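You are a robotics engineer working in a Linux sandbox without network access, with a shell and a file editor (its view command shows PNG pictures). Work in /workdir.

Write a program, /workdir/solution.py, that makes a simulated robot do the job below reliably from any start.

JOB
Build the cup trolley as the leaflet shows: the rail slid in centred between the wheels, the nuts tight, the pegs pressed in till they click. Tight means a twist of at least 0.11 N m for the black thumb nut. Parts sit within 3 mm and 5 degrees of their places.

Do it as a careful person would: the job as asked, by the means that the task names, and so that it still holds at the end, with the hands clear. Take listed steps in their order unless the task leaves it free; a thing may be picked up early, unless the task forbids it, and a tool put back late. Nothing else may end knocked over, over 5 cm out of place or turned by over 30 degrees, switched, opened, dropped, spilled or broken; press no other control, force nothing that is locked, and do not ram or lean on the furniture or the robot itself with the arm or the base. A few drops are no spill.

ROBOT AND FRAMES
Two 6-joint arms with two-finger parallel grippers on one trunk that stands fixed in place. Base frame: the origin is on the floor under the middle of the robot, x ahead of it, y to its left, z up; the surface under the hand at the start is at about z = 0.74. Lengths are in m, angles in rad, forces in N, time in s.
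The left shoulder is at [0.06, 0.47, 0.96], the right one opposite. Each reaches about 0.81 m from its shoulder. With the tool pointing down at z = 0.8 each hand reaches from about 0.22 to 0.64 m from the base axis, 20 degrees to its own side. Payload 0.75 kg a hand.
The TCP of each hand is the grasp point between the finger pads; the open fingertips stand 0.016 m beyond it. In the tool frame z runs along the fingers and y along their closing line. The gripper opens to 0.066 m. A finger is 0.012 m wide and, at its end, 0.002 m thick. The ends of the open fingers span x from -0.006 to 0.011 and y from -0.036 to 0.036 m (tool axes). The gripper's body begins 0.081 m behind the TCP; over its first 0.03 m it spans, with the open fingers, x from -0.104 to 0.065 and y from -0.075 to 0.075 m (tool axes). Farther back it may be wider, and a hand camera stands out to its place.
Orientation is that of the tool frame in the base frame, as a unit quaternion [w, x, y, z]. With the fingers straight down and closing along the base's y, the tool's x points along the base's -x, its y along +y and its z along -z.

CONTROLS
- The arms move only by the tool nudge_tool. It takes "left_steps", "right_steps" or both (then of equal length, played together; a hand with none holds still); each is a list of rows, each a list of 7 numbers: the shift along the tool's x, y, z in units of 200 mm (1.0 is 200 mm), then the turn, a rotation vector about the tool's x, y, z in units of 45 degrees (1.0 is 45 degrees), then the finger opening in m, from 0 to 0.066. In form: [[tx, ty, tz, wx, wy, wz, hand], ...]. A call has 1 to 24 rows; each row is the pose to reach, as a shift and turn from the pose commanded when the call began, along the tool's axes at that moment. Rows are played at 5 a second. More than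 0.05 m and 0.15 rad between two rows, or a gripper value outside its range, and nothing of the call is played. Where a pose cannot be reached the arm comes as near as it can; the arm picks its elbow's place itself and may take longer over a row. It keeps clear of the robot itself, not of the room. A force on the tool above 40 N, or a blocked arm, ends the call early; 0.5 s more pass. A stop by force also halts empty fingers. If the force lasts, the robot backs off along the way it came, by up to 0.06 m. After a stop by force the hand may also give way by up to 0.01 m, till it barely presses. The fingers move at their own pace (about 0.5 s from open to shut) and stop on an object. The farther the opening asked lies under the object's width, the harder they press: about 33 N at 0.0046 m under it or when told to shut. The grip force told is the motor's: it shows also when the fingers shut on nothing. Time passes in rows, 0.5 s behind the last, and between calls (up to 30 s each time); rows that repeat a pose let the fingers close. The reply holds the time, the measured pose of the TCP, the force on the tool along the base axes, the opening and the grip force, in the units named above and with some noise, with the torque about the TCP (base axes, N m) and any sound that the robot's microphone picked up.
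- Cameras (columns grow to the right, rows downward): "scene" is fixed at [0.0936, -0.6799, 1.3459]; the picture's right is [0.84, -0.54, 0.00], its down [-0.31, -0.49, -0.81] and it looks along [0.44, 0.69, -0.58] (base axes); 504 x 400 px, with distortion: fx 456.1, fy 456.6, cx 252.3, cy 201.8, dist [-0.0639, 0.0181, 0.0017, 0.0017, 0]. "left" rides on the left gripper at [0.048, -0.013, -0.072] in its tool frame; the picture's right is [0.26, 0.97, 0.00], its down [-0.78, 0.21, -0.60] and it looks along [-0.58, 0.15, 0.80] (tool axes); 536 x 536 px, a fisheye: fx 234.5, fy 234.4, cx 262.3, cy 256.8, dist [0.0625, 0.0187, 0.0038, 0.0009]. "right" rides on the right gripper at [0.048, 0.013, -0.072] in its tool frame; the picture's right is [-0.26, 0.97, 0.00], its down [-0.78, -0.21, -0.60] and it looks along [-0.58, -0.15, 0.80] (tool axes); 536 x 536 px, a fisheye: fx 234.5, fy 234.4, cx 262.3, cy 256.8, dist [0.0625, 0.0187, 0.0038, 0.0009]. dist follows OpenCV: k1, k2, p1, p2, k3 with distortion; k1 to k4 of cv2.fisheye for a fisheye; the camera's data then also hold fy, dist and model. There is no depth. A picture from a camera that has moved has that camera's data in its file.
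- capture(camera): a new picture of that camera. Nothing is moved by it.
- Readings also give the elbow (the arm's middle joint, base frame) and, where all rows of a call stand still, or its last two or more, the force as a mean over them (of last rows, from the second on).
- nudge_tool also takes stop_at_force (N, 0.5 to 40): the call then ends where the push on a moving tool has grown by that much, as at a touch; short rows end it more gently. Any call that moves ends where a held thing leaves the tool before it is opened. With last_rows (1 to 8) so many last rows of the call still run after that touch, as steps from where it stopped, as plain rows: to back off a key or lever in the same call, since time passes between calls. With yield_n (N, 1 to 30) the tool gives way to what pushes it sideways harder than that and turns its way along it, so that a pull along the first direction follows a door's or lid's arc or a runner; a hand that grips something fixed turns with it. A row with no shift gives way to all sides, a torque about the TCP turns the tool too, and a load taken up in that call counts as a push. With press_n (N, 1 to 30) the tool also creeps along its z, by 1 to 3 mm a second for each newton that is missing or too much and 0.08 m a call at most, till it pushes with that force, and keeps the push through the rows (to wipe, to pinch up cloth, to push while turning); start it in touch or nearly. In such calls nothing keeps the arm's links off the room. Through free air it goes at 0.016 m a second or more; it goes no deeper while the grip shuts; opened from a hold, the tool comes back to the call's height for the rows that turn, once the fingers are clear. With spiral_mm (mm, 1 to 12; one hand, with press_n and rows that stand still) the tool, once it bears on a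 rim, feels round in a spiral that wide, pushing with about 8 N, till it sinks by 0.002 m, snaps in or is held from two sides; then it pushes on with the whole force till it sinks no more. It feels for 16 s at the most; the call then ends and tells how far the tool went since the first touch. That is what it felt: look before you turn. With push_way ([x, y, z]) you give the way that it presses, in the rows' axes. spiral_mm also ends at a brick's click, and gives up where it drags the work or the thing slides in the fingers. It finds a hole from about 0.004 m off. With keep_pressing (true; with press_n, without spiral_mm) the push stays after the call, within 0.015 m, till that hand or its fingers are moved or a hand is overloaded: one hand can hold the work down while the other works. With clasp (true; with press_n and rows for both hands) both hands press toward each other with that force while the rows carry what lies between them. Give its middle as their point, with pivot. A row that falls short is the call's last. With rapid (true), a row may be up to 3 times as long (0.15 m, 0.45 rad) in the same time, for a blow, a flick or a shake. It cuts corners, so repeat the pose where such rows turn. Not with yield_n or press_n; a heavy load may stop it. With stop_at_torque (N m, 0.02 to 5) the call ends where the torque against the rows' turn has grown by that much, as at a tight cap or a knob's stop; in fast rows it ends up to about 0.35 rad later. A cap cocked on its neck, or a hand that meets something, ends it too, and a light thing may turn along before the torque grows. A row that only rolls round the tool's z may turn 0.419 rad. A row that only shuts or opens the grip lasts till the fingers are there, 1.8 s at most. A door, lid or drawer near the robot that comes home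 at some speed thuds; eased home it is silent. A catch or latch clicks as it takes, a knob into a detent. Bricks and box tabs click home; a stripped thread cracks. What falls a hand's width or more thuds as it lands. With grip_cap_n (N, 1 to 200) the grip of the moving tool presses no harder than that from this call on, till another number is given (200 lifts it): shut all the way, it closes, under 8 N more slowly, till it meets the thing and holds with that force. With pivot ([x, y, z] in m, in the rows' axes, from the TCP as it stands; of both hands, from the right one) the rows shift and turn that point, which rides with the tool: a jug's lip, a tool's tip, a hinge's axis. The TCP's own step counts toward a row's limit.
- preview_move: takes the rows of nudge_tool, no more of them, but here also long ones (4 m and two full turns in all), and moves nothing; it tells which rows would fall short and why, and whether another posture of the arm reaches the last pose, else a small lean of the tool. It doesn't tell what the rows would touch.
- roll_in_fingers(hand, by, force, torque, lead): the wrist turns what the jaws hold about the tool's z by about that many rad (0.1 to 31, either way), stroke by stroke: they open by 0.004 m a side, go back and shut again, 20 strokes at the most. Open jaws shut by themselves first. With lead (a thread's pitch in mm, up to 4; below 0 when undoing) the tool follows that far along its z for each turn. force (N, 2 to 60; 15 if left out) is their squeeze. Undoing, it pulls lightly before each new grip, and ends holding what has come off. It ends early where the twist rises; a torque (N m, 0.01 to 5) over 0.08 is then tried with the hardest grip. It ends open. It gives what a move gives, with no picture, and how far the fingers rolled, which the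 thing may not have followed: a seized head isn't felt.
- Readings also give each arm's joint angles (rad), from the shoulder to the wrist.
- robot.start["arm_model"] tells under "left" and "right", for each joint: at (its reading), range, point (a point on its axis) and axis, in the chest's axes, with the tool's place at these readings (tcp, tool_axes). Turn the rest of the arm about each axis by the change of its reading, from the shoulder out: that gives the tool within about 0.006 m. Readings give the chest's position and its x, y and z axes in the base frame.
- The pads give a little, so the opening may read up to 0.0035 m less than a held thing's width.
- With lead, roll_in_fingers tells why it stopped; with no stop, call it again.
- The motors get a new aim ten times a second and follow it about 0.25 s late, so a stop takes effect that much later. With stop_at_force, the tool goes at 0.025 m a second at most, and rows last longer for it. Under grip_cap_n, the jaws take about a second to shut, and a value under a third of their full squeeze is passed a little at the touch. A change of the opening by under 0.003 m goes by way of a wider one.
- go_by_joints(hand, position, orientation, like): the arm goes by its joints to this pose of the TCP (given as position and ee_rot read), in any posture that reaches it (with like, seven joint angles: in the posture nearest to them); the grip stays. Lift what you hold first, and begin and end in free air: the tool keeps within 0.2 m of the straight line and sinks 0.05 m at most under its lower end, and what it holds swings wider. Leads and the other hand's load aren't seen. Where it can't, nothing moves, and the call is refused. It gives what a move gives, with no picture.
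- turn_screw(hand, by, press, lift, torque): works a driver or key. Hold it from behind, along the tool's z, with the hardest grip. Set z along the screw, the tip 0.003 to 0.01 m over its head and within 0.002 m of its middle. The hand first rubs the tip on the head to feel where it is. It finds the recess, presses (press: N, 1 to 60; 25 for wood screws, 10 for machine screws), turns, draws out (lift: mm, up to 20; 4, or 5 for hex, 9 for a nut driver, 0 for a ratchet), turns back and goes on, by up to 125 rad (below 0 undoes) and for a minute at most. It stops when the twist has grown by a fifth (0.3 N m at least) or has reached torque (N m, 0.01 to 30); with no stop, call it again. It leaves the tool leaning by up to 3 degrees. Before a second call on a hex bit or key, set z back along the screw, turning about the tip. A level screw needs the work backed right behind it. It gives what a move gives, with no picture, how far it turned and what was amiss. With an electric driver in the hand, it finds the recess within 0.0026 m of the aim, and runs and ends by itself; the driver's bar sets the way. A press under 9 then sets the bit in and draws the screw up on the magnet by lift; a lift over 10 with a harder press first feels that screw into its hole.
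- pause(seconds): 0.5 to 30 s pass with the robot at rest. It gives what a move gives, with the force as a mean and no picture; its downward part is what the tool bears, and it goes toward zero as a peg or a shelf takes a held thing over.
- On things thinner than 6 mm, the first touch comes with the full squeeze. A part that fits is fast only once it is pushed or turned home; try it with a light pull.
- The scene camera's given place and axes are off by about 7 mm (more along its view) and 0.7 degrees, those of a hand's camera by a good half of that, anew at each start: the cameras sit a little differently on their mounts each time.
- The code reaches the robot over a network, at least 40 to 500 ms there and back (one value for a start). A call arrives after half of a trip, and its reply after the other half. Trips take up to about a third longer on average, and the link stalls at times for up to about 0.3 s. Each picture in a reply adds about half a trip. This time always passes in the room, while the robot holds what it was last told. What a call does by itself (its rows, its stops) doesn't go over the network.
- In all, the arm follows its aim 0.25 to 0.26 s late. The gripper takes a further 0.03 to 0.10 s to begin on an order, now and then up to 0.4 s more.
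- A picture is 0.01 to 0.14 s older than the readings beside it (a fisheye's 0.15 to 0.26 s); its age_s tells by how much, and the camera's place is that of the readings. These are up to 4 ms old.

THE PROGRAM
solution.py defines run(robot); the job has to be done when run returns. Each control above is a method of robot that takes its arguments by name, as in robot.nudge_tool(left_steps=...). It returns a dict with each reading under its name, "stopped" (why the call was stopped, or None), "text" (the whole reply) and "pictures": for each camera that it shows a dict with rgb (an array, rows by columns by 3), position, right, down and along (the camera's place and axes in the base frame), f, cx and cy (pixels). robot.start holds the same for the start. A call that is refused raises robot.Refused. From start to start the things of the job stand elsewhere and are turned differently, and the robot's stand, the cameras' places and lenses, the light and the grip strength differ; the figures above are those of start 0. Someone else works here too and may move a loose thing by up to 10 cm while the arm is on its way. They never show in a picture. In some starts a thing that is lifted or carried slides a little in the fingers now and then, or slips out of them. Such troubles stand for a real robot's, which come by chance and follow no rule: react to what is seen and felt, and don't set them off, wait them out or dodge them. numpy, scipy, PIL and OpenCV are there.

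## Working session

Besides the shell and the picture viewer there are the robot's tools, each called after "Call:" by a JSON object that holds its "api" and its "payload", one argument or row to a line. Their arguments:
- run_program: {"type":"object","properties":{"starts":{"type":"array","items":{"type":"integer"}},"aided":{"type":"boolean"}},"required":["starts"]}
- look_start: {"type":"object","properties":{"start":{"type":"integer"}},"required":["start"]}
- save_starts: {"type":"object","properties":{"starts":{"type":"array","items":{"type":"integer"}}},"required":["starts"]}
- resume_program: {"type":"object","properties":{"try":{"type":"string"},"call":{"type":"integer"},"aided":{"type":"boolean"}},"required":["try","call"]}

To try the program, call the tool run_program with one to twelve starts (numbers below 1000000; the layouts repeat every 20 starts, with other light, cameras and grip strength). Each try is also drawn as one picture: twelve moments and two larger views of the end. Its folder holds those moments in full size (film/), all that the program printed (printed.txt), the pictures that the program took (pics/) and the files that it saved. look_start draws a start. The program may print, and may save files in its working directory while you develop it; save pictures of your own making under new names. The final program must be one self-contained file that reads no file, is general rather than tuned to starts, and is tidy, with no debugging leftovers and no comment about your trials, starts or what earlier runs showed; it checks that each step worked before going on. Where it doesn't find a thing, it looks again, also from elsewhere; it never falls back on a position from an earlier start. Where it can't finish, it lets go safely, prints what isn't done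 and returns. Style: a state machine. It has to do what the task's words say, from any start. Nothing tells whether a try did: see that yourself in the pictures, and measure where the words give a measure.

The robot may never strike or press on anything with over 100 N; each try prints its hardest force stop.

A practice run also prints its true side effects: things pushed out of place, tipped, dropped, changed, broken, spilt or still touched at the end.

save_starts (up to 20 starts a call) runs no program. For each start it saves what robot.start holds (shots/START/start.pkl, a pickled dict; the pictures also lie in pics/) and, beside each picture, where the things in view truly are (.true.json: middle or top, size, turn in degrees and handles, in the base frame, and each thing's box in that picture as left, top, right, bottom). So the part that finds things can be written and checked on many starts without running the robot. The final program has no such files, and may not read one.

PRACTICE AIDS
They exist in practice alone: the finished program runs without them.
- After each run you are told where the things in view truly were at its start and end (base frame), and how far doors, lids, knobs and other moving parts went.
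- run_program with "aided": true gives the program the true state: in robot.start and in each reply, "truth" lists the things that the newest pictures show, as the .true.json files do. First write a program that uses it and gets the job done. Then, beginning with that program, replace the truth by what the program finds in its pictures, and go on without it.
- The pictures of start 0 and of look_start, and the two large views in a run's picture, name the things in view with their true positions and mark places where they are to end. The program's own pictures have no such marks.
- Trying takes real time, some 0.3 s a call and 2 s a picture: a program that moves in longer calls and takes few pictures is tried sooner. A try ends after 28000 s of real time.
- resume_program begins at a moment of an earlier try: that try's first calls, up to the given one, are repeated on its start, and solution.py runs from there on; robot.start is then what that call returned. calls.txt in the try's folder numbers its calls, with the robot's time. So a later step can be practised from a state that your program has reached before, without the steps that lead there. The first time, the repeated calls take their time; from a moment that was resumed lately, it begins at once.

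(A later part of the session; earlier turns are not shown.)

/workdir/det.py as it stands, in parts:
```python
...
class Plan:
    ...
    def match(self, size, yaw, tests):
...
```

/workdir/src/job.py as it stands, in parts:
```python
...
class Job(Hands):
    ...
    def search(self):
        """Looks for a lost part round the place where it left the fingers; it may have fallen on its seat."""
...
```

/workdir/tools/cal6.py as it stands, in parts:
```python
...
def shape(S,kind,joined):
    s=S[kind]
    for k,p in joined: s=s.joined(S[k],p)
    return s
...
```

Call:
{"api": "run_program", "payload": {
  "starts": [140,141,142,144,145,147,149,150,152,156]
}}

```text
start 140: the program ran to its end; ended at 1162 s after 634 calls; force stops 0; side effects: none; picture: runs/035_start140/film.png
truly, at the start (base frame, m): black axle plate middle [0.455, 0.02, 0.768], turned -63.0 degrees; aluminium spacer middle [0.573, -0.302, 0.744], turned 63.0 degrees; white rail wheel middle [0.477, -0.13, 0.748], turned -95.0 degrees; aluminium spacer middle [0.345, -0.047, 0.744], turned -141.0 degrees; white rail wheel middle [0.624, -0.092, 0.748], turned -89.0 degrees; aluminium spacer middle [0.31, -0.085, 0.744], turned -102.0 degrees; white rail wheel middle [0.591, -0.217, 0.748], turned -59.0 degrees; aluminium spacer middle [0.536, -0.095, 0.744], turned -109.0 degrees; white rail wheel middle [0.504, -0.19, 0.748], turned -113.0 degrees; slotted aluminium rail middle [0.328, -0.228, 0.75], turned -78.0 degrees; blue trolley deck middle [0.58, 0.231, 0.752], turned -102.0 degrees; cork cup pad middle [0.581, 0.055, 0.748], turned 52.0 degrees; black thumb nut middle [0.435, 0.347, 0.747], turned -118.0 degrees; black thumb nut middle [0.442, 0.263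, 0.747], turned 164.0 degrees; black thumb nut middle [0.475, 0.184, 0.747], turned -32.0 degrees; black thumb nut middle [0.354, 0.077, 0.747], turned -83.0 degrees
truly, at the end (base frame, m): black axle plate middle [0.323, 0.055, 0.768], turned -97.0 degrees; aluminium spacer middle [0.342, -0.004, 0.756], turned 158.0 degrees; white rail wheel middle [0.29, 0.003, 0.769], turned -52.0 degrees; aluminium spacer middle [0.291, 0.003, 0.756], turned -144.0 degrees; white rail wheel middle [0.342, -0.004, 0.769], turned -52.0 degrees; white rail wheel middle [0.356, 0.107, 0.769], turned -70.0 degrees; white rail wheel middle [0.304, 0.114, 0.769], turned -80.0 degrees; slotted aluminium rail middle [0.323, 0.054, 0.768], turned -97.0 degrees; blue trolley deck middle [0.323, 0.055, 0.79], turned -97.0 degrees; cork cup pad middle [0.323, 0.054, 0.799], turned 32.0 degrees; black thumb nut middle [0.355, 0.107, 0.797], turned -66.0 degrees; black thumb nut middle [0.29, 0.003, 0.797], turned -134.0 degrees; black thumb nut middle [0.304, 0.114, 0.797], turned 39.0 degrees; black thumb nut middle [0.342, -0.004, 0.797], turned 19.0 degrees; yellow cup peg middle [0.307, 0.093, 0.81], turned -102.0 degrees; yellow cup peg middle [0.298, 0.022, 0.811], turned -111.0 degrees
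the trolley is built

start 141: the program ran to its end; ended at 1477 s after 711 calls; force stops 0; side effects: none; picture: runs/035_start141/film.png
truly, at the start (base frame, m): black axle plate middle [0.55, -0.051, 0.768], turned 23.0 degrees; aluminium spacer middle [0.593, -0.157, 0.744], turned 112.0 degrees; white rail wheel middle [0.515, -0.209, 0.748], turned -87.0 degrees; aluminium spacer middle [0.377, -0.039, 0.744], turned 55.0 degrees; white rail wheel middle [0.544, -0.261, 0.748], turned -90.0 degrees; aluminium spacer middle [0.482, -0.376, 0.744], turned 120.0 degrees; white rail wheel middle [0.596, -0.331, 0.748], turned 67.0 degrees; aluminium spacer middle [0.502, -0.155, 0.744], turned -37.0 degrees; white rail wheel middle [0.601, -0.215, 0.748], turned -77.0 degrees; slotted aluminium rail middle [0.378, -0.294, 0.75], turned -122.0 degrees; blue trolley deck middle [0.56, 0.205, 0.752], turned -101.0 degrees; cork cup pad middle [0.398, 0.036, 0.748], turned -115.0 degrees; black thumb nut middle [0.442, 0.206, 0.747], turned -103.0 degrees; black thumb nut middle [0.548, 0.058, 0.747], turned -70.0 degrees; black thumb nut middle [0.326, 0.059, 0.747], turned -54.0 degrees; black thumb nut middle [0.493, 0.088, 0.747], turned -76.0 degrees
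truly, at the end (base frame, m): black axle plate middle [0.328, 0.03, 0.768], turned 86.0 degrees; aluminium spacer middle [0.35, -0.028, 0.756], turned 160.0 degrees; white rail wheel middle [0.35, -0.028, 0.769], turned -121.0 degrees; white rail wheel middle [0.298, -0.025, 0.769], turned 41.0 degrees; aluminium spacer middle [0.298, -0.024, 0.756], turned 12.0 degrees; slotted aluminium rail middle [0.328, 0.03, 0.768], turned -94.0 degrees; blue trolley deck middle [0.328, 0.029, 0.79], turned -94.0 degrees; cork cup pad middle [0.328, 0.03, 0.799], turned -107.0 degrees; black thumb nut middle [0.306, 0.087, 0.797], turned -20.0 degrees; black thumb nut middle [0.35, -0.028, 0.797], turned 40.0 degrees; black thumb nut middle [0.357, 0.084, 0.797], turned 50.0 degrees; black thumb nut middle [0.298, -0.025, 0.797], turned 11.0 degrees; yellow cup peg middle [0.31, 0.066, 0.81], turned -114.0 degrees; yellow cup peg middle [0.305, -0.005, 0.81], turned -107.0 degrees; yellow cup peg middle [0.369, 0.027, 0.811], turned -8.0 degrees; cracked chamber middle [0.352, 0.505, 0.764], turned -90.0 degrees
clear: the nut isn't where it was
wheels: the wheel slipped out of the fingers
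the trolley is built

start 142: the program ran to its end; ended at 1172 s after 653 calls; force stops 0; side effects: none; picture: runs/035_start142/film.png
truly, at the start (base frame, m): black axle plate middle [0.512, -0.041, 0.768], turned -88.0 degrees; aluminium spacer middle [0.412, -0.061, 0.744], turned -152.0 degrees; white rail wheel middle [0.608, -0.068, 0.748], turned -85.0 degrees; aluminium spacer middle [0.519, -0.298, 0.744], turned 60.0 degrees; white rail wheel middle [0.623, -0.129, 0.748], turned -70.0 degrees; aluminium spacer middle [0.386, -0.1, 0.744], turned -79.0 degrees; white rail wheel middle [0.535, -0.229, 0.748], turned -57.0 degrees; aluminium spacer middle [0.662, -0.301, 0.744], turned 94.0 degrees; white rail wheel middle [0.61, -0.224, 0.748], turned -67.0 degrees; slotted aluminium rail middle [0.365, -0.273, 0.75], turned -60.0 degrees; blue trolley deck middle [0.564, 0.224, 0.752], turned 64.0 degrees; cork cup pad middle [0.364, 0.303, 0.748], turned -83.0 degrees; black thumb nut middle [0.432, 0.249, 0.747], turned -103.0 degrees; black thumb nut middle [0.375, 0.095, 0.747], turned -66.0 degrees; black thumb nut middle [0.449, 0.163, 0.747], turned -71.0 degrees; black thumb nut middle [0.452, 0.07, 0.747], turned -70.0 degrees
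truly, at the end (base frame, m): black axle plate middle [0.321, 0.03, 0.768], turned -96.0 degrees; white rail wheel middle [0.341, -0.028, 0.769], turned -160.0 degrees; aluminium spacer middle [0.289, -0.023, 0.756], turned 95.0 degrees; white rail wheel middle [0.289, -0.023, 0.769], turned 93.0 degrees; aluminium spacer middle [0.341, -0.028, 0.756], turned 127.0 degrees; slotted aluminium rail middle [0.32, 0.03, 0.768], turned -96.0 degrees; blue trolley deck middle [0.321, 0.029, 0.79], turned 84.0 degrees; cork cup pad middle [0.321, 0.029, 0.799], turned -121.0 degrees; black thumb nut middle [0.341, -0.028, 0.797], turned -49.0 degrees; black thumb nut middle [0.352, 0.083, 0.797], turned 22.0 degrees; black thumb nut middle [0.301, 0.088, 0.797], turned 19.0 degrees; black thumb nut middle [0.289, -0.023, 0.797], turned 6.0 degrees; yellow cup peg middle [0.338, -0.008, 0.811], turned -134.0 degrees; yellow cup peg middle [0.345, 0.062, 0.81], turned -127.0 degrees; yellow cup peg middle [0.28, 0.034, 0.81], turned -1.0 degrees; chrome chamber top middle [0.357, 0.465, 0.747], turned -90.0 degrees
the trolley is built

start 144: the program ran to its end; ended at 1397 s after 670 calls; force stops 0; side effects: none; picture: runs/035_start144/film.png
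truly, at the start (base frame, m): black axle plate middle [0.531, -0.06, 0.768], turned -173.0 degrees; aluminium spacer middle [0.47, -0.406, 0.744], turned -45.0 degrees; white rail wheel middle [0.488, -0.21, 0.748], turned -118.0 degrees; aluminium spacer middle [0.431, -0.209, 0.744], turned 119.0 degrees; white rail wheel middle [0.566, -0.161, 0.748], turned -89.0 degrees; aluminium spacer middle [0.634, -0.404, 0.744], turned 176.0 degrees; white rail wheel middle [0.556, -0.322, 0.748], turned -66.0 degrees; aluminium spacer middle [0.622, -0.242, 0.744], turned 137.0 degrees; white rail wheel middle [0.623, -0.172, 0.748], turned -112.0 degrees; slotted aluminium rail middle [0.332, -0.289, 0.75], turned -119.0 degrees; blue trolley deck middle [0.557, 0.162, 0.752], turned 83.0 degrees; cork cup pad middle [0.303, -0.024, 0.748], turned -113.0 degrees; black thumb nut middle [0.402, 0.178, 0.747], turned -71.0 degrees; black thumb nut middle [0.391, 0.076, 0.747], turned -73.0 degrees; black thumb nut middle [0.44, 0.105, 0.747], turned -101.0 degrees; black thumb nut middle [0.474, 0.04, 0.747], turned -168.0 degrees
truly, at the end (base frame, m): black axle plate middle [0.331, -0.062, 0.768], turned -96.0 degrees; white rail wheel middle [0.299, -0.115, 0.769], turned -69.0 degrees; aluminium spacer middle [0.351, -0.121, 0.756], turned -157.0 degrees; aluminium spacer middle [0.299, -0.115, 0.756], turned 171.0 degrees; white rail wheel middle [0.351, -0.121, 0.769], turned 39.0 degrees; slotted aluminium rail middle [0.331, -0.062, 0.768], turned -96.0 degrees; blue trolley deck middle [0.331, -0.063, 0.79], turned 84.0 degrees; cork cup pad middle [0.332, -0.063, 0.799], turned -112.0 degrees; black thumb nut middle [0.363, -0.009, 0.797], turned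 13.0 degrees; black thumb nut middle [0.351, -0.121, 0.797], turned 31.0 degrees; black thumb nut middle [0.311, -0.004, 0.797], turned -15.0 degrees; black thumb nut middle [0.3, -0.115, 0.797], turned -84.0 degrees; yellow cup peg middle [0.292, -0.059, 0.81], turned -29.0 degrees; yellow cup peg middle [0.348, -0.101, 0.81], turned -39.0 degrees; yellow cup peg middle [0.356, -0.03, 0.81], turned -89.0 degrees; chrome chamber top middle [0.357, 0.415, 0.747], turned -90.0 degrees
the trolley is built

start 145: the program ran to its end; ended at 1321 s after 688 calls; force stops 0; side effects: none; picture: runs/035_start145/film.png
truly, at the start (base frame, m): black axle plate middle [0.501, -0.038, 0.768], turned -48.0 degrees; aluminium spacer middle [0.343, -0.065, 0.744], turned 129.0 degrees; white rail wheel middle [0.493, -0.17, 0.748], turned -98.0 degrees; aluminium spacer middle [0.398, -0.217, 0.744], turned 9.0 degrees; white rail wheel middle [0.412, -0.272, 0.748], turned -146.0 degrees; aluminium spacer middle [0.371, 0.046, 0.744], turned 126.0 degrees; white rail wheel middle [0.566, -0.31, 0.748], turned -53.0 degrees; aluminium spacer middle [0.268, -0.076, 0.744], turned 115.0 degrees; white rail wheel middle [0.552, -0.22, 0.748], turned -83.0 degrees; slotted aluminium rail middle [0.313, -0.252, 0.75], turned -80.0 degrees; blue trolley deck middle [0.533, 0.235, 0.752], turned -106.0 degrees; cork cup pad middle [0.275, 0.215, 0.748], turned -168.0 degrees; black thumb nut middle [0.407, 0.294, 0.747], turned -125.0 degrees; black thumb nut middle [0.409, 0.225, 0.747], turned -89.0 degrees; black thumb nut middle [0.298, 0.025, 0.747], turned -89.0 degrees; black thumb nut middle [0.435, 0.11, 0.747], turned -122.0 degrees
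truly, at the end (base frame, m): black axle plate middle [0.372, 0.023, 0.768], turned -111.0 degrees; aluminium spacer middle [0.328, -0.02, 0.756], turned 140.0 degrees; white rail wheel middle [0.368, 0.085, 0.769], turned -66.0 degrees; aluminium spacer middle [0.376, -0.038, 0.756], turned 31.0 degrees; white rail wheel middle [0.328, -0.02, 0.769], turned -69.0 degrees; white rail wheel middle [0.377, -0.038, 0.769], turned -138.0 degrees; slotted aluminium rail middle [0.372, 0.023, 0.768], turned -111.0 degrees; blue trolley deck middle [0.373, 0.023, 0.79], turned -111.0 degrees; cork cup pad middle [0.374, 0.023, 0.799], turned -168.0 degrees; black thumb nut middle [0.368, 0.085, 0.797], turned -46.0 degrees; black thumb nut middle [0.417, 0.066, 0.797], turned -5.0 degrees; black thumb nut middle [0.377, -0.038, 0.797], turned 65.0 degrees; black thumb nut middle [0.328, -0.02, 0.797], turned -36.0 degrees; yellow cup peg middle [0.411, 0.008, 0.81], turned -37.0 degrees; yellow cup peg middle [0.366, 0.063, 0.81], turned -107.0 degrees; yellow cup peg middle [0.341, -0.003, 0.811], turned -130.0 degrees
spacers: the spacer isn't where it was
spacers: the fingers missed the spacer
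the trolley is built

start 147: the program ran to its end; ended at 1313 s after 672 calls; force stops 0; side effects: none; picture: runs/035_start147/film.png
truly, at the start (base frame, m): black axle plate middle [0.478, 0.052, 0.768], turned 171.0 degrees; aluminium spacer middle [0.359, 0.08, 0.744], turned 58.0 degrees; white rail wheel middle [0.491, -0.073, 0.748], turned -54.0 degrees; aluminium spacer middle [0.598, -0.069, 0.744], turned -24.0 degrees; white rail wheel middle [0.537, -0.178, 0.748], turned -90.0 degrees; aluminium spacer middle [0.357, 0.0, 0.744], turned -33.0 degrees; white rail wheel middle [0.584, -0.277, 0.748], turned 75.0 degrees; aluminium spacer middle [0.345, -0.054, 0.744], turned -158.0 degrees; white rail wheel middle [0.609, -0.201, 0.748], turned -142.0 degrees; slotted aluminium rail middle [0.397, -0.195, 0.75], turned 100.0 degrees; blue trolley deck middle [0.568, 0.234, 0.752], turned 98.0 degrees; cork cup pad middle [0.316, 0.29, 0.748], turned 163.0 degrees; black thumb nut middle [0.437, 0.341, 0.747], turned -123.0 degrees; black thumb nut middle [0.382, 0.281, 0.747], turned -51.0 degrees; black thumb nut middle [0.438, 0.191, 0.747], turned -122.0 degrees; black thumb nut middle [0.419, 0.142, 0.747], turned -110.0 degrees
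truly, at the end (base frame, m): black axle plate middle [0.388, 0.024, 0.768], turned -125.0 degrees; aluminium spacer middle [0.377, -0.036, 0.756], turned -25.0 degrees; aluminium spacer middle [0.334, -0.007, 0.756], turned -38.0 degrees; white rail wheel middle [0.334, -0.007, 0.769], turned 172.0 degrees; white rail wheel middle [0.377, -0.037, 0.769], turned 97.0 degrees; slotted aluminium rail middle [0.387, 0.024, 0.768], turned 55.0 degrees; blue trolley deck middle [0.388, 0.024, 0.79], turned 55.0 degrees; cork cup pad middle [0.387, 0.024, 0.799], turned 155.0 degrees; black thumb nut middle [0.398, 0.085, 0.797], turned -41.0 degrees; black thumb nut middle [0.335, -0.007, 0.797], turned 17.0 degrees; black thumb nut middle [0.441, 0.056, 0.797], turned -23.0 degrees; black thumb nut middle [0.377, -0.037, 0.797], turned 11.0 degrees; yellow cup peg middle [0.384, -0.017, 0.81], turned -152.0 degrees; yellow cup peg middle [0.425, 0.041, 0.81], turned -152.0 degrees; yellow cup peg middle [0.354, 0.047, 0.81], turned -30.0 degrees; chrome chamber top middle [0.357, 0.515, 0.747], turned -90.0 degrees
the trolley is built

start 149: the program ran to its end; ended at 1434 s after 665 calls; force stops 0; side effects: none; picture: runs/035_start149/film.png
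truly, at the start (base frame, m): black axle plate middle [0.443, -0.059, 0.768], turned 171.0 degrees; aluminium spacer middle [0.416, -0.321, 0.744], turned 73.0 degrees; white rail wheel middle [0.383, -0.221, 0.748], turned -68.0 degrees; aluminium spacer middle [0.275, -0.112, 0.744], turned 45.0 degrees; white rail wheel middle [0.452, -0.148, 0.748], turned -87.0 degrees; aluminium spacer middle [0.408, -0.367, 0.744], turned -100.0 degrees; white rail wheel middle [0.454, -0.214, 0.748], turned -62.0 degrees; aluminium spacer middle [0.564, -0.294, 0.744], turned -67.0 degrees; white rail wheel middle [0.585, -0.2, 0.748], turned -94.0 degrees; slotted aluminium rail middle [0.288, -0.261, 0.75], turned -88.0 degrees; blue trolley deck middle [0.523, 0.141, 0.752], turned -90.0 degrees; cork cup pad middle [0.258, -0.017, 0.748], turned -119.0 degrees; black thumb nut middle [0.395, 0.297, 0.747], turned -99.0 degrees; black thumb nut middle [0.284, 0.081, 0.747], turned -73.0 degrees; black thumb nut middle [0.328, 0.038, 0.747], turned -77.0 degrees; black thumb nut middle [0.328, 0.109, 0.747], turned -141.0 degrees
truly, at the end (base frame, m): black axle plate middle [0.31, 0.063, 0.768], turned 129.0 degrees; aluminium spacer middle [0.325, 0.003, 0.756], turned 96.0 degrees; white rail wheel middle [0.254, 0.09, 0.769], turned -24.0 degrees; white rail wheel middle [0.365, 0.036, 0.769], turned -168.0 degrees; white rail wheel middle [0.325, 0.003, 0.769], turned -24.0 degrees; aluminium spacer middle [0.255, 0.09, 0.756], turned -15.0 degrees; slotted aluminium rail middle [0.309, 0.063, 0.768], turned -51.0 degrees; blue trolley deck middle [0.31, 0.063, 0.79], turned -51.0 degrees; cork cup pad middle [0.31, 0.062, 0.799], turned -29.0 degrees;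 black thumb nut middle [0.325, 0.003, 0.797], turned -44.0 degrees; black thumb nut middle [0.365, 0.036, 0.797], turned 19.0 degrees; black thumb nut middle [0.295, 0.123, 0.797], turned 13.0 degrees; black thumb nut middle [0.255, 0.09, 0.797], turned -57.0 degrees; yellow cup peg middle [0.271, 0.077, 0.81], turned -83.0 degrees; yellow cup peg middle [0.316, 0.022, 0.81], turned -69.0 degrees; yellow cup peg middle [0.341, 0.089, 0.811], turned 39.0 degrees
the trolley is built

start 150: the program ran to its end; ended at 1399 s after 680 calls; force stops 0; side effects: none; picture: runs/035_start150/film.png
truly, at the start (base frame, m): black axle plate middle [0.523, -0.121, 0.768], turned -120.0 degrees; aluminium spacer middle [0.369, 0.047, 0.744], turned 145.0 degrees; white rail wheel middle [0.383, -0.171, 0.748], turned -86.0 degrees; aluminium spacer middle [0.424, -0.338, 0.744], turned -172.0 degrees; white rail wheel middle [0.453, -0.277, 0.748], turned -85.0 degrees; aluminium spacer middle [0.562, -0.377, 0.744], turned 106.0 degrees; white rail wheel middle [0.458, -0.395, 0.748], turned -73.0 degrees; aluminium spacer middle [0.466, -0.449, 0.744], turned -104.0 degrees; white rail wheel middle [0.556, -0.293, 0.748], turned -57.0 degrees; slotted aluminium rail middle [0.309, -0.371, 0.75], turned -113.0 degrees; blue trolley deck middle [0.519, 0.1, 0.752], turned -87.0 degrees; cork cup pad middle [0.286, -0.202, 0.748], turned -103.0 degrees; black thumb nut middle [0.353, 0.112, 0.747], turned -120.0 degrees; black thumb nut middle [0.418, 0.12, 0.747], turned -74.0 degrees; black thumb nut middle [0.361, -0.057, 0.747], turned 173.0 degrees; black thumb nut middle [0.391, -0.11, 0.747], turned -74.0 degrees
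truly, at the end (base frame, m): black axle plate middle [0.318, -0.021, 0.768], turned 141.0 degrees; white rail wheel middle [0.258, -0.006, 0.769], turned -74.0 degrees; aluminium spacer middle [0.258, -0.006, 0.756], turned -145.0 degrees; aluminium spacer middle [0.346, -0.076, 0.756], turned 135.0 degrees; white rail wheel middle [0.346, -0.076, 0.769], turned -25.0 degrees; slotted aluminium rail middle [0.319, -0.021, 0.768], turned -39.0 degrees; blue trolley deck middle [0.318, -0.021, 0.79], turned -39.0 degrees; cork cup pad middle [0.318, -0.021, 0.799], turned -80.0 degrees; black thumb nut middle [0.378, -0.036, 0.797], turned 88.0 degrees; black thumb nut middle [0.291, 0.034, 0.797], turned 11.0 degrees; black thumb nut middle [0.259, -0.006, 0.797], turned -85.0 degrees; black thumb nut middle [0.346, -0.076, 0.797], turned 38.0 degrees; yellow cup peg middle [0.333, -0.06, 0.81], turned -70.0 degrees; yellow cup peg middle [0.278, -0.015, 0.81], turned -41.0 degrees; yellow cup peg middle [0.344, 0.011, 0.81], turned -129.0 degrees; cracked chamber middle [0.302, 0.455, 0.764], turned -90.0 degrees
the trolley is built

start 152: the program ran to its end; ended at 1206 s after 660 calls; force stops 0; side effects: none; picture: runs/035_start152/film.png
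truly, at the start (base frame, m): black axle plate middle [0.473, -0.045, 0.768], turned -156.0 degrees; aluminium spacer middle [0.499, -0.306, 0.744], turned 170.0 degrees; white rail wheel middle [0.471, -0.17, 0.748], turned -97.0 degrees; aluminium spacer middle [0.508, -0.369, 0.744], turned 84.0 degrees; white rail wheel middle [0.471, -0.229, 0.748], turned -96.0 degrees; aluminium spacer middle [0.356, -0.069, 0.744], turned -85.0 degrees; white rail wheel middle [0.549, -0.322, 0.748], turned -106.0 degrees; aluminium spacer middle [0.557, -0.273, 0.744], turned 65.0 degrees; white rail wheel middle [0.553, -0.169, 0.748], turned -75.0 degrees; slotted aluminium rail middle [0.386, -0.272, 0.75], turned -74.0 degrees; blue trolley deck middle [0.511, 0.173, 0.752], turned -90.0 degrees; cork cup pad middle [0.291, -0.048, 0.748], turned -167.0 degrees; black thumb nut middle [0.406, 0.294, 0.747], turned -128.0 degrees; black thumb nut middle [0.423, 0.247, 0.747], turned 168.0 degrees; black thumb nut middle [0.463, 0.056, 0.747], turned -55.0 degrees; black thumb nut middle [0.392, 0.054, 0.747], turned -105.0 degrees
truly, at the end (base frame, m): black axle plate middle [0.294, 0.027, 0.768], turned 119.0 degrees; aluminium spacer middle [0.299, -0.034, 0.756], turned -138.0 degrees; white rail wheel middle [0.299, -0.035, 0.769], turned -51.0 degrees; aluminium spacer middle [0.244, 0.063, 0.756], turned -62.0 degrees; white rail wheel middle [0.244, 0.063, 0.769], turned -51.0 degrees; white rail wheel middle [0.344, -0.009, 0.769], turned -88.0 degrees; slotted aluminium rail middle [0.295, 0.026, 0.768], turned -61.0 degrees; blue trolley deck middle [0.294, 0.026, 0.79], turned -61.0 degrees; cork cup pad middle [0.294, 0.027, 0.799], turned -168.0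 degrees; black thumb nut middle [0.289, 0.088, 0.797], turned -67.0 degrees; black thumb nut middle [0.244, 0.063, 0.797], turned -114.0 degrees; black thumb nut middle [0.344, -0.009, 0.797], turned 46.0 degrees; black thumb nut middle [0.299, -0.035, 0.797], turned -83.0 degrees; yellow cup peg middle [0.259, 0.047, 0.81], turned -94.0 degrees; yellow cup peg middle [0.294, -0.015, 0.81], turned -76.0 degrees; yellow cup peg middle [0.33, 0.047, 0.81], turned 21.0 degrees
the trolley is built

start 156: the program ran to its end; ended at 1142 s after 643 calls; force stops 0; side effects: none; picture: runs/035_start156/film.png
truly, at the start (base frame, m): black axle plate middle [0.45, 0.016, 0.768], turned -41.0 degrees; aluminium spacer middle [0.478, -0.195, 0.744], turned 30.0 degrees; white rail wheel middle [0.46, -0.112, 0.748], turned -105.0 degrees; aluminium spacer middle [0.486, -0.28, 0.744], turned -103.0 degrees; white rail wheel middle [0.413, -0.226, 0.748], turned -84.0 degrees; aluminium spacer middle [0.44, -0.16, 0.744], turned 88.0 degrees; white rail wheel middle [0.554, -0.27, 0.748], turned -84.0 degrees; aluminium spacer middle [0.395, -0.145, 0.744], turned 60.0 degrees; white rail wheel middle [0.546, -0.147, 0.748], turned -64.0 degrees; slotted aluminium rail middle [0.294, -0.087, 0.75], turned -69.0 degrees; blue trolley deck middle [0.516, 0.202, 0.752], turned -87.0 degrees; cork cup pad middle [0.375, 0.351, 0.748], turned -17.0 degrees; black thumb nut middle [0.376, 0.237, 0.747], turned -77.0 degrees; black thumb nut middle [0.387, 0.276, 0.747], turned 92.0 degrees; black thumb nut middle [0.355, 0.167, 0.747], turned -88.0 degrees; black thumb nut middle [0.415, 0.144, 0.747], turned -111.0 degrees
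truly, at the end (base frame, m): black axle plate middle [0.324, 0.048, 0.768], turned -60.0 degrees; aluminium spacer middle [0.274, 0.084, 0.756], turned 53.0 degrees; white rail wheel middle [0.318, 0.11, 0.769], turned -123.0 degrees; white rail wheel middle [0.273, 0.084, 0.769], turned -50.0 degrees; aluminium spacer middle [0.33, -0.013, 0.756], turned 93.0 degrees; white rail wheel middle [0.33, -0.013, 0.769], turned -78.0 degrees; white rail wheel middle [0.375, 0.013, 0.769], turned -145.0 degrees; slotted aluminium rail middle [0.324, 0.049, 0.768], turned -60.0 degrees; blue trolley deck middle [0.324, 0.048, 0.79], turned -60.0 degrees; cork cup pad middle [0.324, 0.048, 0.799], turned -32.0 degrees; black thumb nut middle [0.33, -0.013, 0.797], turned -19.0 degrees; black thumb nut middle [0.318, 0.11, 0.797], turned -173.0 degrees; black thumb nut middle [0.374, 0.013, 0.797], turned 47.0 degrees; black thumb nut middle [0.274, 0.084, 0.797], turned -50.0 degrees; yellow cup peg middle [0.288, 0.068, 0.81], turned -91.0 degrees; yellow cup peg middle [0.324, 0.007, 0.81], turned -72.0 degrees
the trolley is built
```

```bash
cd /workdir; mkdir -p good; cp solution.py good/solution_035.py; rm -rf src_035; cp -r src src_035; ls runs/035_start140 runs/035_start140/film; cat runs/035_start140/printed.txt; head -30 runs/035_start140/calls.txt; cat tools/mont.py
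```

```text
runs/035_start140:
calls.txt
film
film.png
pics
printed.txt
solution.py

runs/035_start140/film:
00_0s.png
01_38s.png
02_107s.png
03_136s.png
04_199s.png
05_274s.png
06_382s.png
07_532s.png
08_731s.png
09_855s.png
10_1006s.png
11_1162s.png
the trolley is built
1 2.6 s nudge_tool
2 3.4 s go_by_joints
3 7.1 s nudge_tool
4 7.1 s capture
5 10.6 s nudge_tool
6 10.6 s capture
7 12.6 s nudge_tool
8 12.7 s capture
9 14.9 s nudge_tool
10 15.0 s capture
11 17.8 s nudge_tool
12 17.8 s capture
13 23.9 s nudge_tool
14 24.7 s go_by_joints
15 27.6 s nudge_tool
16 27.7 s capture
17 30.6 s nudge_tool
18 30.7 s capture
19 32.9 s nudge_tool
20 33.0 s capture
21 35.0 s nudge_tool
22 35.0 s capture
23 38.5 s nudge_tool
24 38.5 s capture
25 72.5 s nudge_tool
26 76.7 s nudge_tool
27 76.8 s capture
28 79.1 s nudge_tool
29 80.3 s nudge_tool
30 82.3 s nudge_tool
import sys,cv2,numpy as np,os
# usage: mont.py out cols scale [rot] files...
out=sys.argv[1]; cols=int(sys.argv[2]); sc=float(sys.argv[3]); fs=sys.argv[4:]
rot=False; crop=None
while fs and (fs[0]=='rot' or fs[0].startswith('crop=')):
    if fs[0]=='rot': rot=True
    else: crop=[int(v) for v in fs[0][5:].split(',')]
    fs=fs[1:]
ims=[]
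for f in fs:
    im=cv2.imread(f)
    if crop: im=im[crop[1]:crop[3],crop[0]:crop[2]]
    if rot: im=cv2.rotate(im,cv2.ROTATE_180)
    im=cv2.resize(im,None,fx=sc,fy=sc,interpolation=cv2.INTER_CUBIC if sc>=1 else cv2.INTER_AREA)
    cv2.putText(im,os.path.basename(f)[:-4],(4,16),0,0.5,(0,255,255),1)
    ims.append(im)
H=max(i.shape[0] for i in ims);W=max(i.shape[1] for i in ims)
rows=(len(ims)+cols-1)//cols
M=np.zeros((rows*H,cols*W,3),np.uint8)
for k,i in enumerate(ims): M[k//cols*H:k//cols*H+i.shape[0],k%cols*W:k%cols*W+i.shape[1]]=i
cv2.imwrite(out,M)
```

View /workdir/runs/035_start140/film.png

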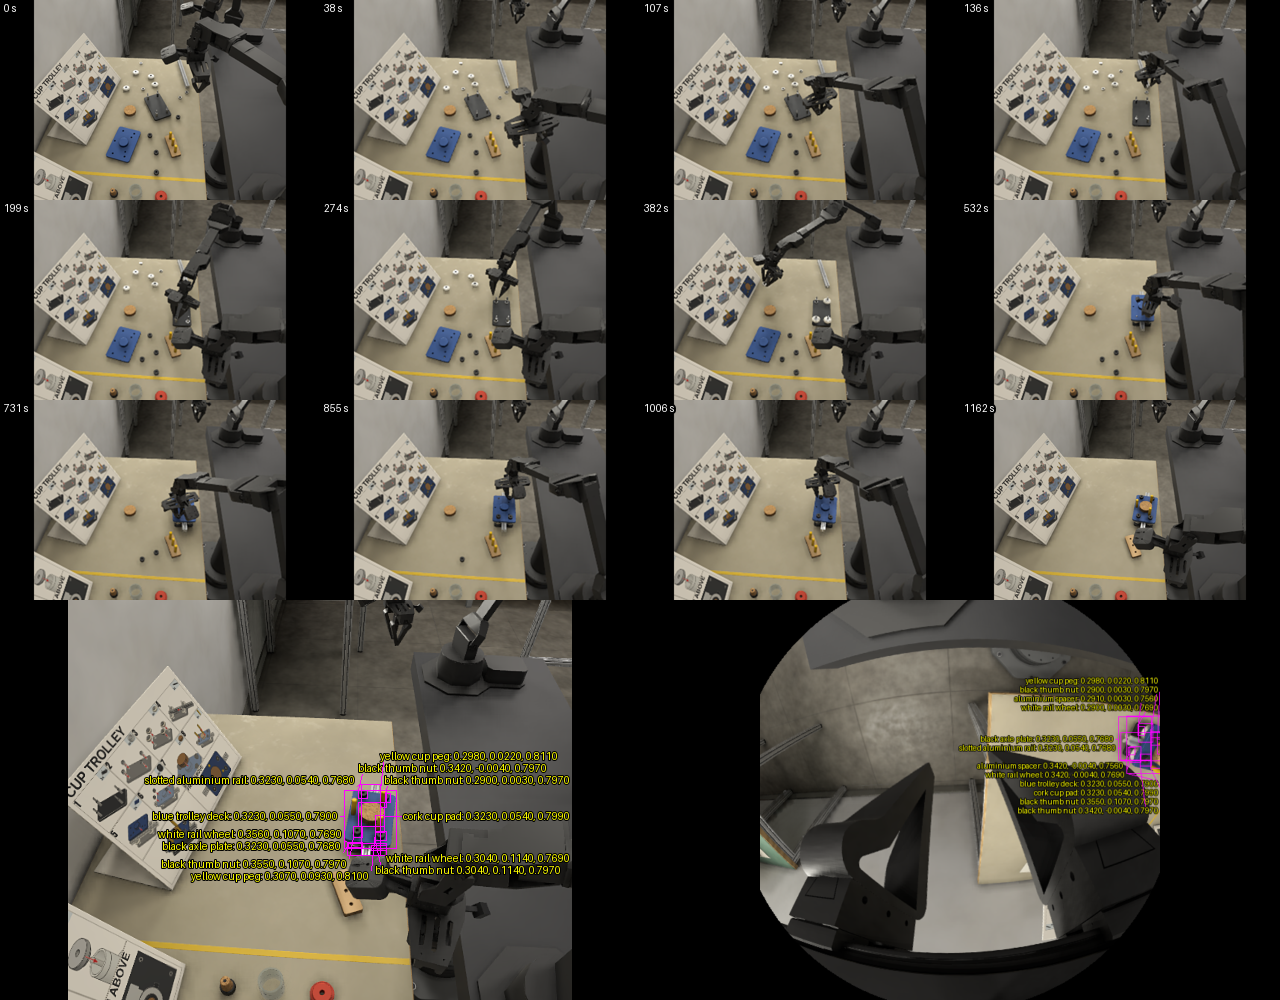

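```bash
cd /workdir; python3 - <<'E'
import cv2,glob,numpy as np
ims=[]
for d in sorted(glob.glob('runs/035_*')):
    im=cv2.imread(sorted(glob.glob(d+'/film/*.png'))[-1]); f=im.astype(int)
    m=(f[...,0]-f[...,2]>45)&(f[...,0]-f[...,1]>25); m[:,:int(im.shape[1]*0.4)]=0
    y,x=[int(np.median(a)) for a in np.nonzero(m)]
    c=cv2.getRectSubPix(im,(100,110),(x,y)); c=cv2.resize(c,None,fx=3.1,fy=3.1,interpolation=cv2.INTER_CUBIC); cv2.putText(c,d[-3:],(5,20),0,0.7,(0,255,255),2)
    p=sorted(glob.glob(d+'/pics/*_right.png'))[-1]; r=cv2.resize(cv2.imread(p)[40:536,30:500],(310,327)); ims.append(np.vstack([c,r]))
cv2.imwrite('v/a.png',np.vstack([np.hstack(ims[:5]),np.hstack(ims[5:])]))
E
```

```text
(no output)
```

View /workdir/v/a.png

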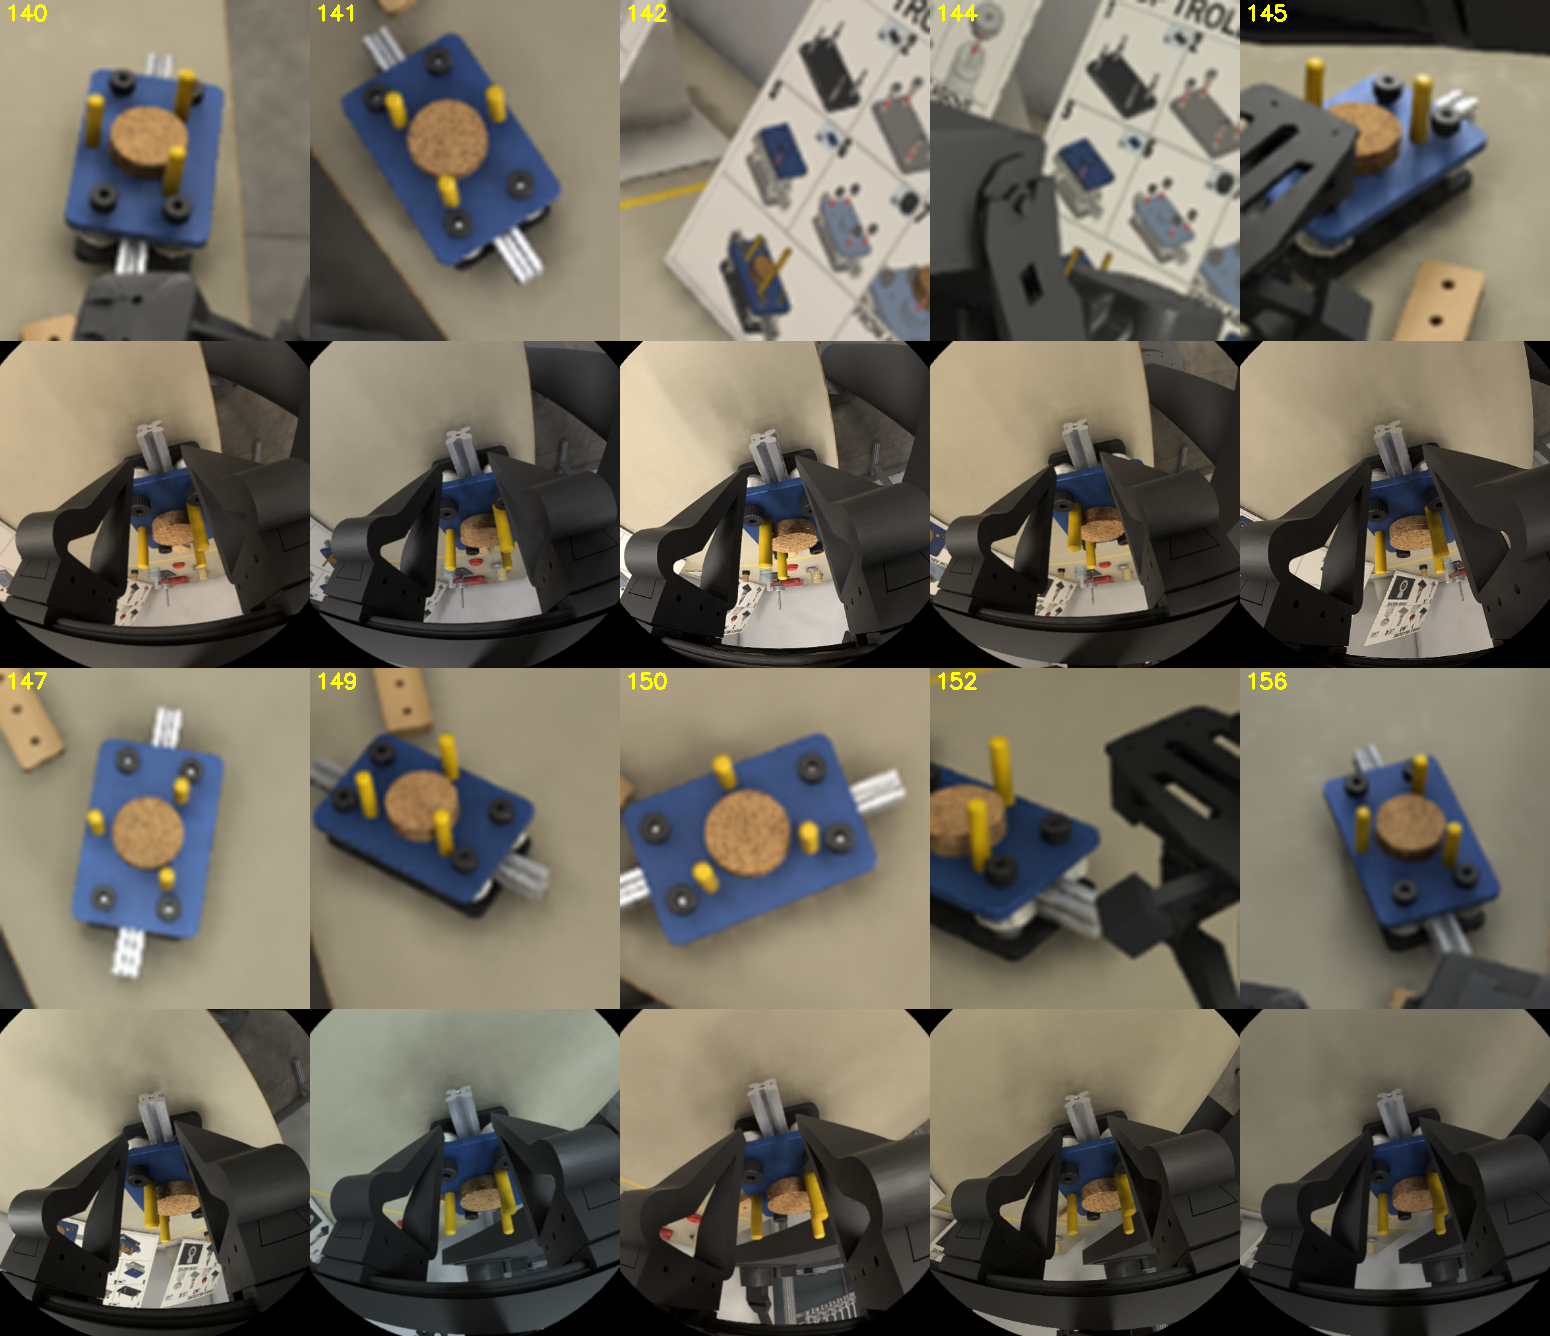

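```bash
cd /workdir; grep -h '   nut 0' runs/034_start133/log.txt | cut -c1-190 | head -24; python3 - <<'E'
import re,glob,numpy as np
rows=[]
for f in sorted(glob.glob('/workdir/runs/03[34]_*/log.txt')):
    cur=[]
    for l in open(f):
        if l.startswith('   nut 0'):
            m=re.search(r'\] \[[^\]]*\] (.*)turned ([\d.]+)',l)
            if m: cur.append(([float(v) for v in re.sub(r'\[[^\]]*\]','',m.group(1)).split()],float(m.group(2))))
        if re.match(r'== \d+ nuts',l) and cur:
            free=[v for c,_ in cur[:3] for v in c]
            rows.append((f.split('/')[-2][-3:],np.median(free),[c[-1] for c,_ in cur[-3:]],[len(c) for c,_ in cur[-3:]],cur[-3][1])); cur=[]
print(len(rows)); F=np.array([r[1] for r in rows]); M=np.array([max(r[2]) for r in rows])
print('free',np.percentile(F,[0,10,50,90,100]),'max of last three',np.percentile(M,[0,10,50,90,100]),'net',np.percentile(M-F,[0,10,50,90,100]))
for r in sorted(rows,key=lambda r:max(r[2])-r[1])[:12]: print(r)
E
```

```text
   nut 0.79 [0.5 0.2 5.4] [-2.4 -0.6  3.9] [28.6] 0.02 turned 10.8
   nut 0.77 [0.5 0.6 4.5] [-0.8 -1.2 -1.3] [23.2] 0.04 turned 16.4
   nut 0.78 [0.5 0.6 3.7] [-1.7 -0.7 -1.8] [18.0] -0.05 turned 22.0
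   nut 0.72 [0.6 0.5 2.9] [-0.9 -1.1 -1.4] [13.5] 0.01 turned 27.5
   nut 0.69 [0.6 0.6 2. ] [-0.8 -0.8 -1.5] [7.6] -0.03 turned 33.1
   nut 0.70 [0.4 0.6 1. ] [-1.  -0.9 -1.9] [1.0] 0.10 -0.04 0.01 0.01 0.05 0.04 0.06 0.03 0.04 0.08 0.01 0.07 0.04 0.20 turned 38.6
   nut 0.66 [0.3 0.5 0. ] [-1.3 -0.8 -2. ] 0.25 turned 38.9
   nut 0.66 [0.5 0.5 0. ] [-0.9  0.4 -1.3] 0.18 turned 39.3
   nut 0.83 [-0.   0.2  5.1] [ 0.9 -0.2 -0.9] [27.2] -0.01 turned 10.8
   nut 0.73 [-0.   0.2  4.6] [ 0.6 -0.3 -1.4] [23.7] -0.04 turned 16.4
   nut 0.75 [-0.1  0.2  3.7] [ 0.9 -0.3 -1.9] [18.5] -0.05 turned 22.0
   nut 0.65 [0.  0.3 2.6] [-0.2 -0.2 -2.3] [11.3] -0.00 turned 27.6
   nut 0.71 [-0.1  0.2  1.9] [-0.6 -0.3 -0.7] [6.9] 0.02 turned 33.1
   nut 0.61 [0.  0.1 1. ] [-0.7 -0.8 -1.9] [1.1] -0.00 -0.05 -0.07 0.06 0.01 0.06 0.06 0.07 -0.03 0.01 -0.00 0.03 0.22 turned 38.4
   nut 0.59 [-0.1  0.1  0.4] [-0.5 -0.5 -0.6] 0.25 turned 38.8
   nut 0.59 [0.1 0.2 0.1] [-0.3  0.1 -1.5] 0.24 turned 39.1
   nut 0.84 [ 0.3 -0.   4.8] [ 0.5 -0.3 -0.7] [24.9] 0.04 turned 10.8
   nut 0.84 [ 0.2 -0.   3.6] [-1.   0.1 -3.3] [17.9] 0.04 turned 16.4
   nut 0.82 [0.2 0.  2.7] [-1.1 -0.2 -4.4] [12.1] 0.01 turned 22.0
   nut 0.76 [ 0.3 -0.1  2.2] [-0.6 -0.5 -1.5] [8.6] -0.02 turned 27.5
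   nut 0.83 [ 0.3 -0.1  1.1] [ 0.7 -0.8 -2.3] [2.0] 0.02 0.01 0.04 0.04 0.03 0.01 -0.01 0.04 0.01 -0.03 0.02 0.01 turned 33.1
   nut 0.76 [ 0.2 -0.1  0.3] [-1.7  0.6 -1.9] 0.00 0.07 -0.01 0.07 -0.00 0.06 0.04 0.04 0.01 0.03 0.01 0.01 0.00 0.02 0.12 0.23 turned 38.7
   nut 0.71 [ 0.3 -0.1 -0.3] [-1.4 -0.5 -2. ] 0.25 turned 39.0
   nut 0.74 [ 0.4 -0.2 -0.1] [-0.6  0.1 -1.5] 0.22 turned 39.4
80
free [-0.04 -0.01  0.02  0.05  0.09] max of last three [0.14 0.21 0.25 0.32 0.36] net [0.11  0.179 0.23  0.31  0.35 ]
('106', np.float64(0.03), [0.12, 0.14, 0.13], [1, 3, 2], 38.7)
('107', np.float64(0.04), [0.19, 0.19, 0.19], [15, 1, 1], 38.4)
('111', np.float64(0.07), [0.16, 0.22, 0.18], [14, 1, 1], 38.4)
('112', np.float64(0.06), [0.17, 0.21, 0.21], [13, 1, 1], 38.4)
('112', np.float64(0.05), [0.14, 0.15, 0.21], [15, 1, 1], 38.3)
('101', np.float64(0.04), [0.2, 0.19, 0.15], [8, 1, 1], 38.4)
('101', np.float64(0.04), [0.2, 0.17, 0.18], [15, 1, 1], 38.4)
('110', np.float64(0.01), [0.15, 0.18, 0.15], [15, 1, 1], 38.3)
('106', np.float64(0.05), [0.23, 0.23, 0.22], [12, 1, 1], 38.5)
('106', np.float64(0.04), [0.17, 0.2, 0.23], [1, 1, 1], 38.8)
('110', np.float64(0.05), [0.24, 0.24, 0.21], [13, 1, 1], 38.7)
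('110', np.float64(0.03), [0.22, 0.14, 0.13], [15, 1, 2], 38.7)
```

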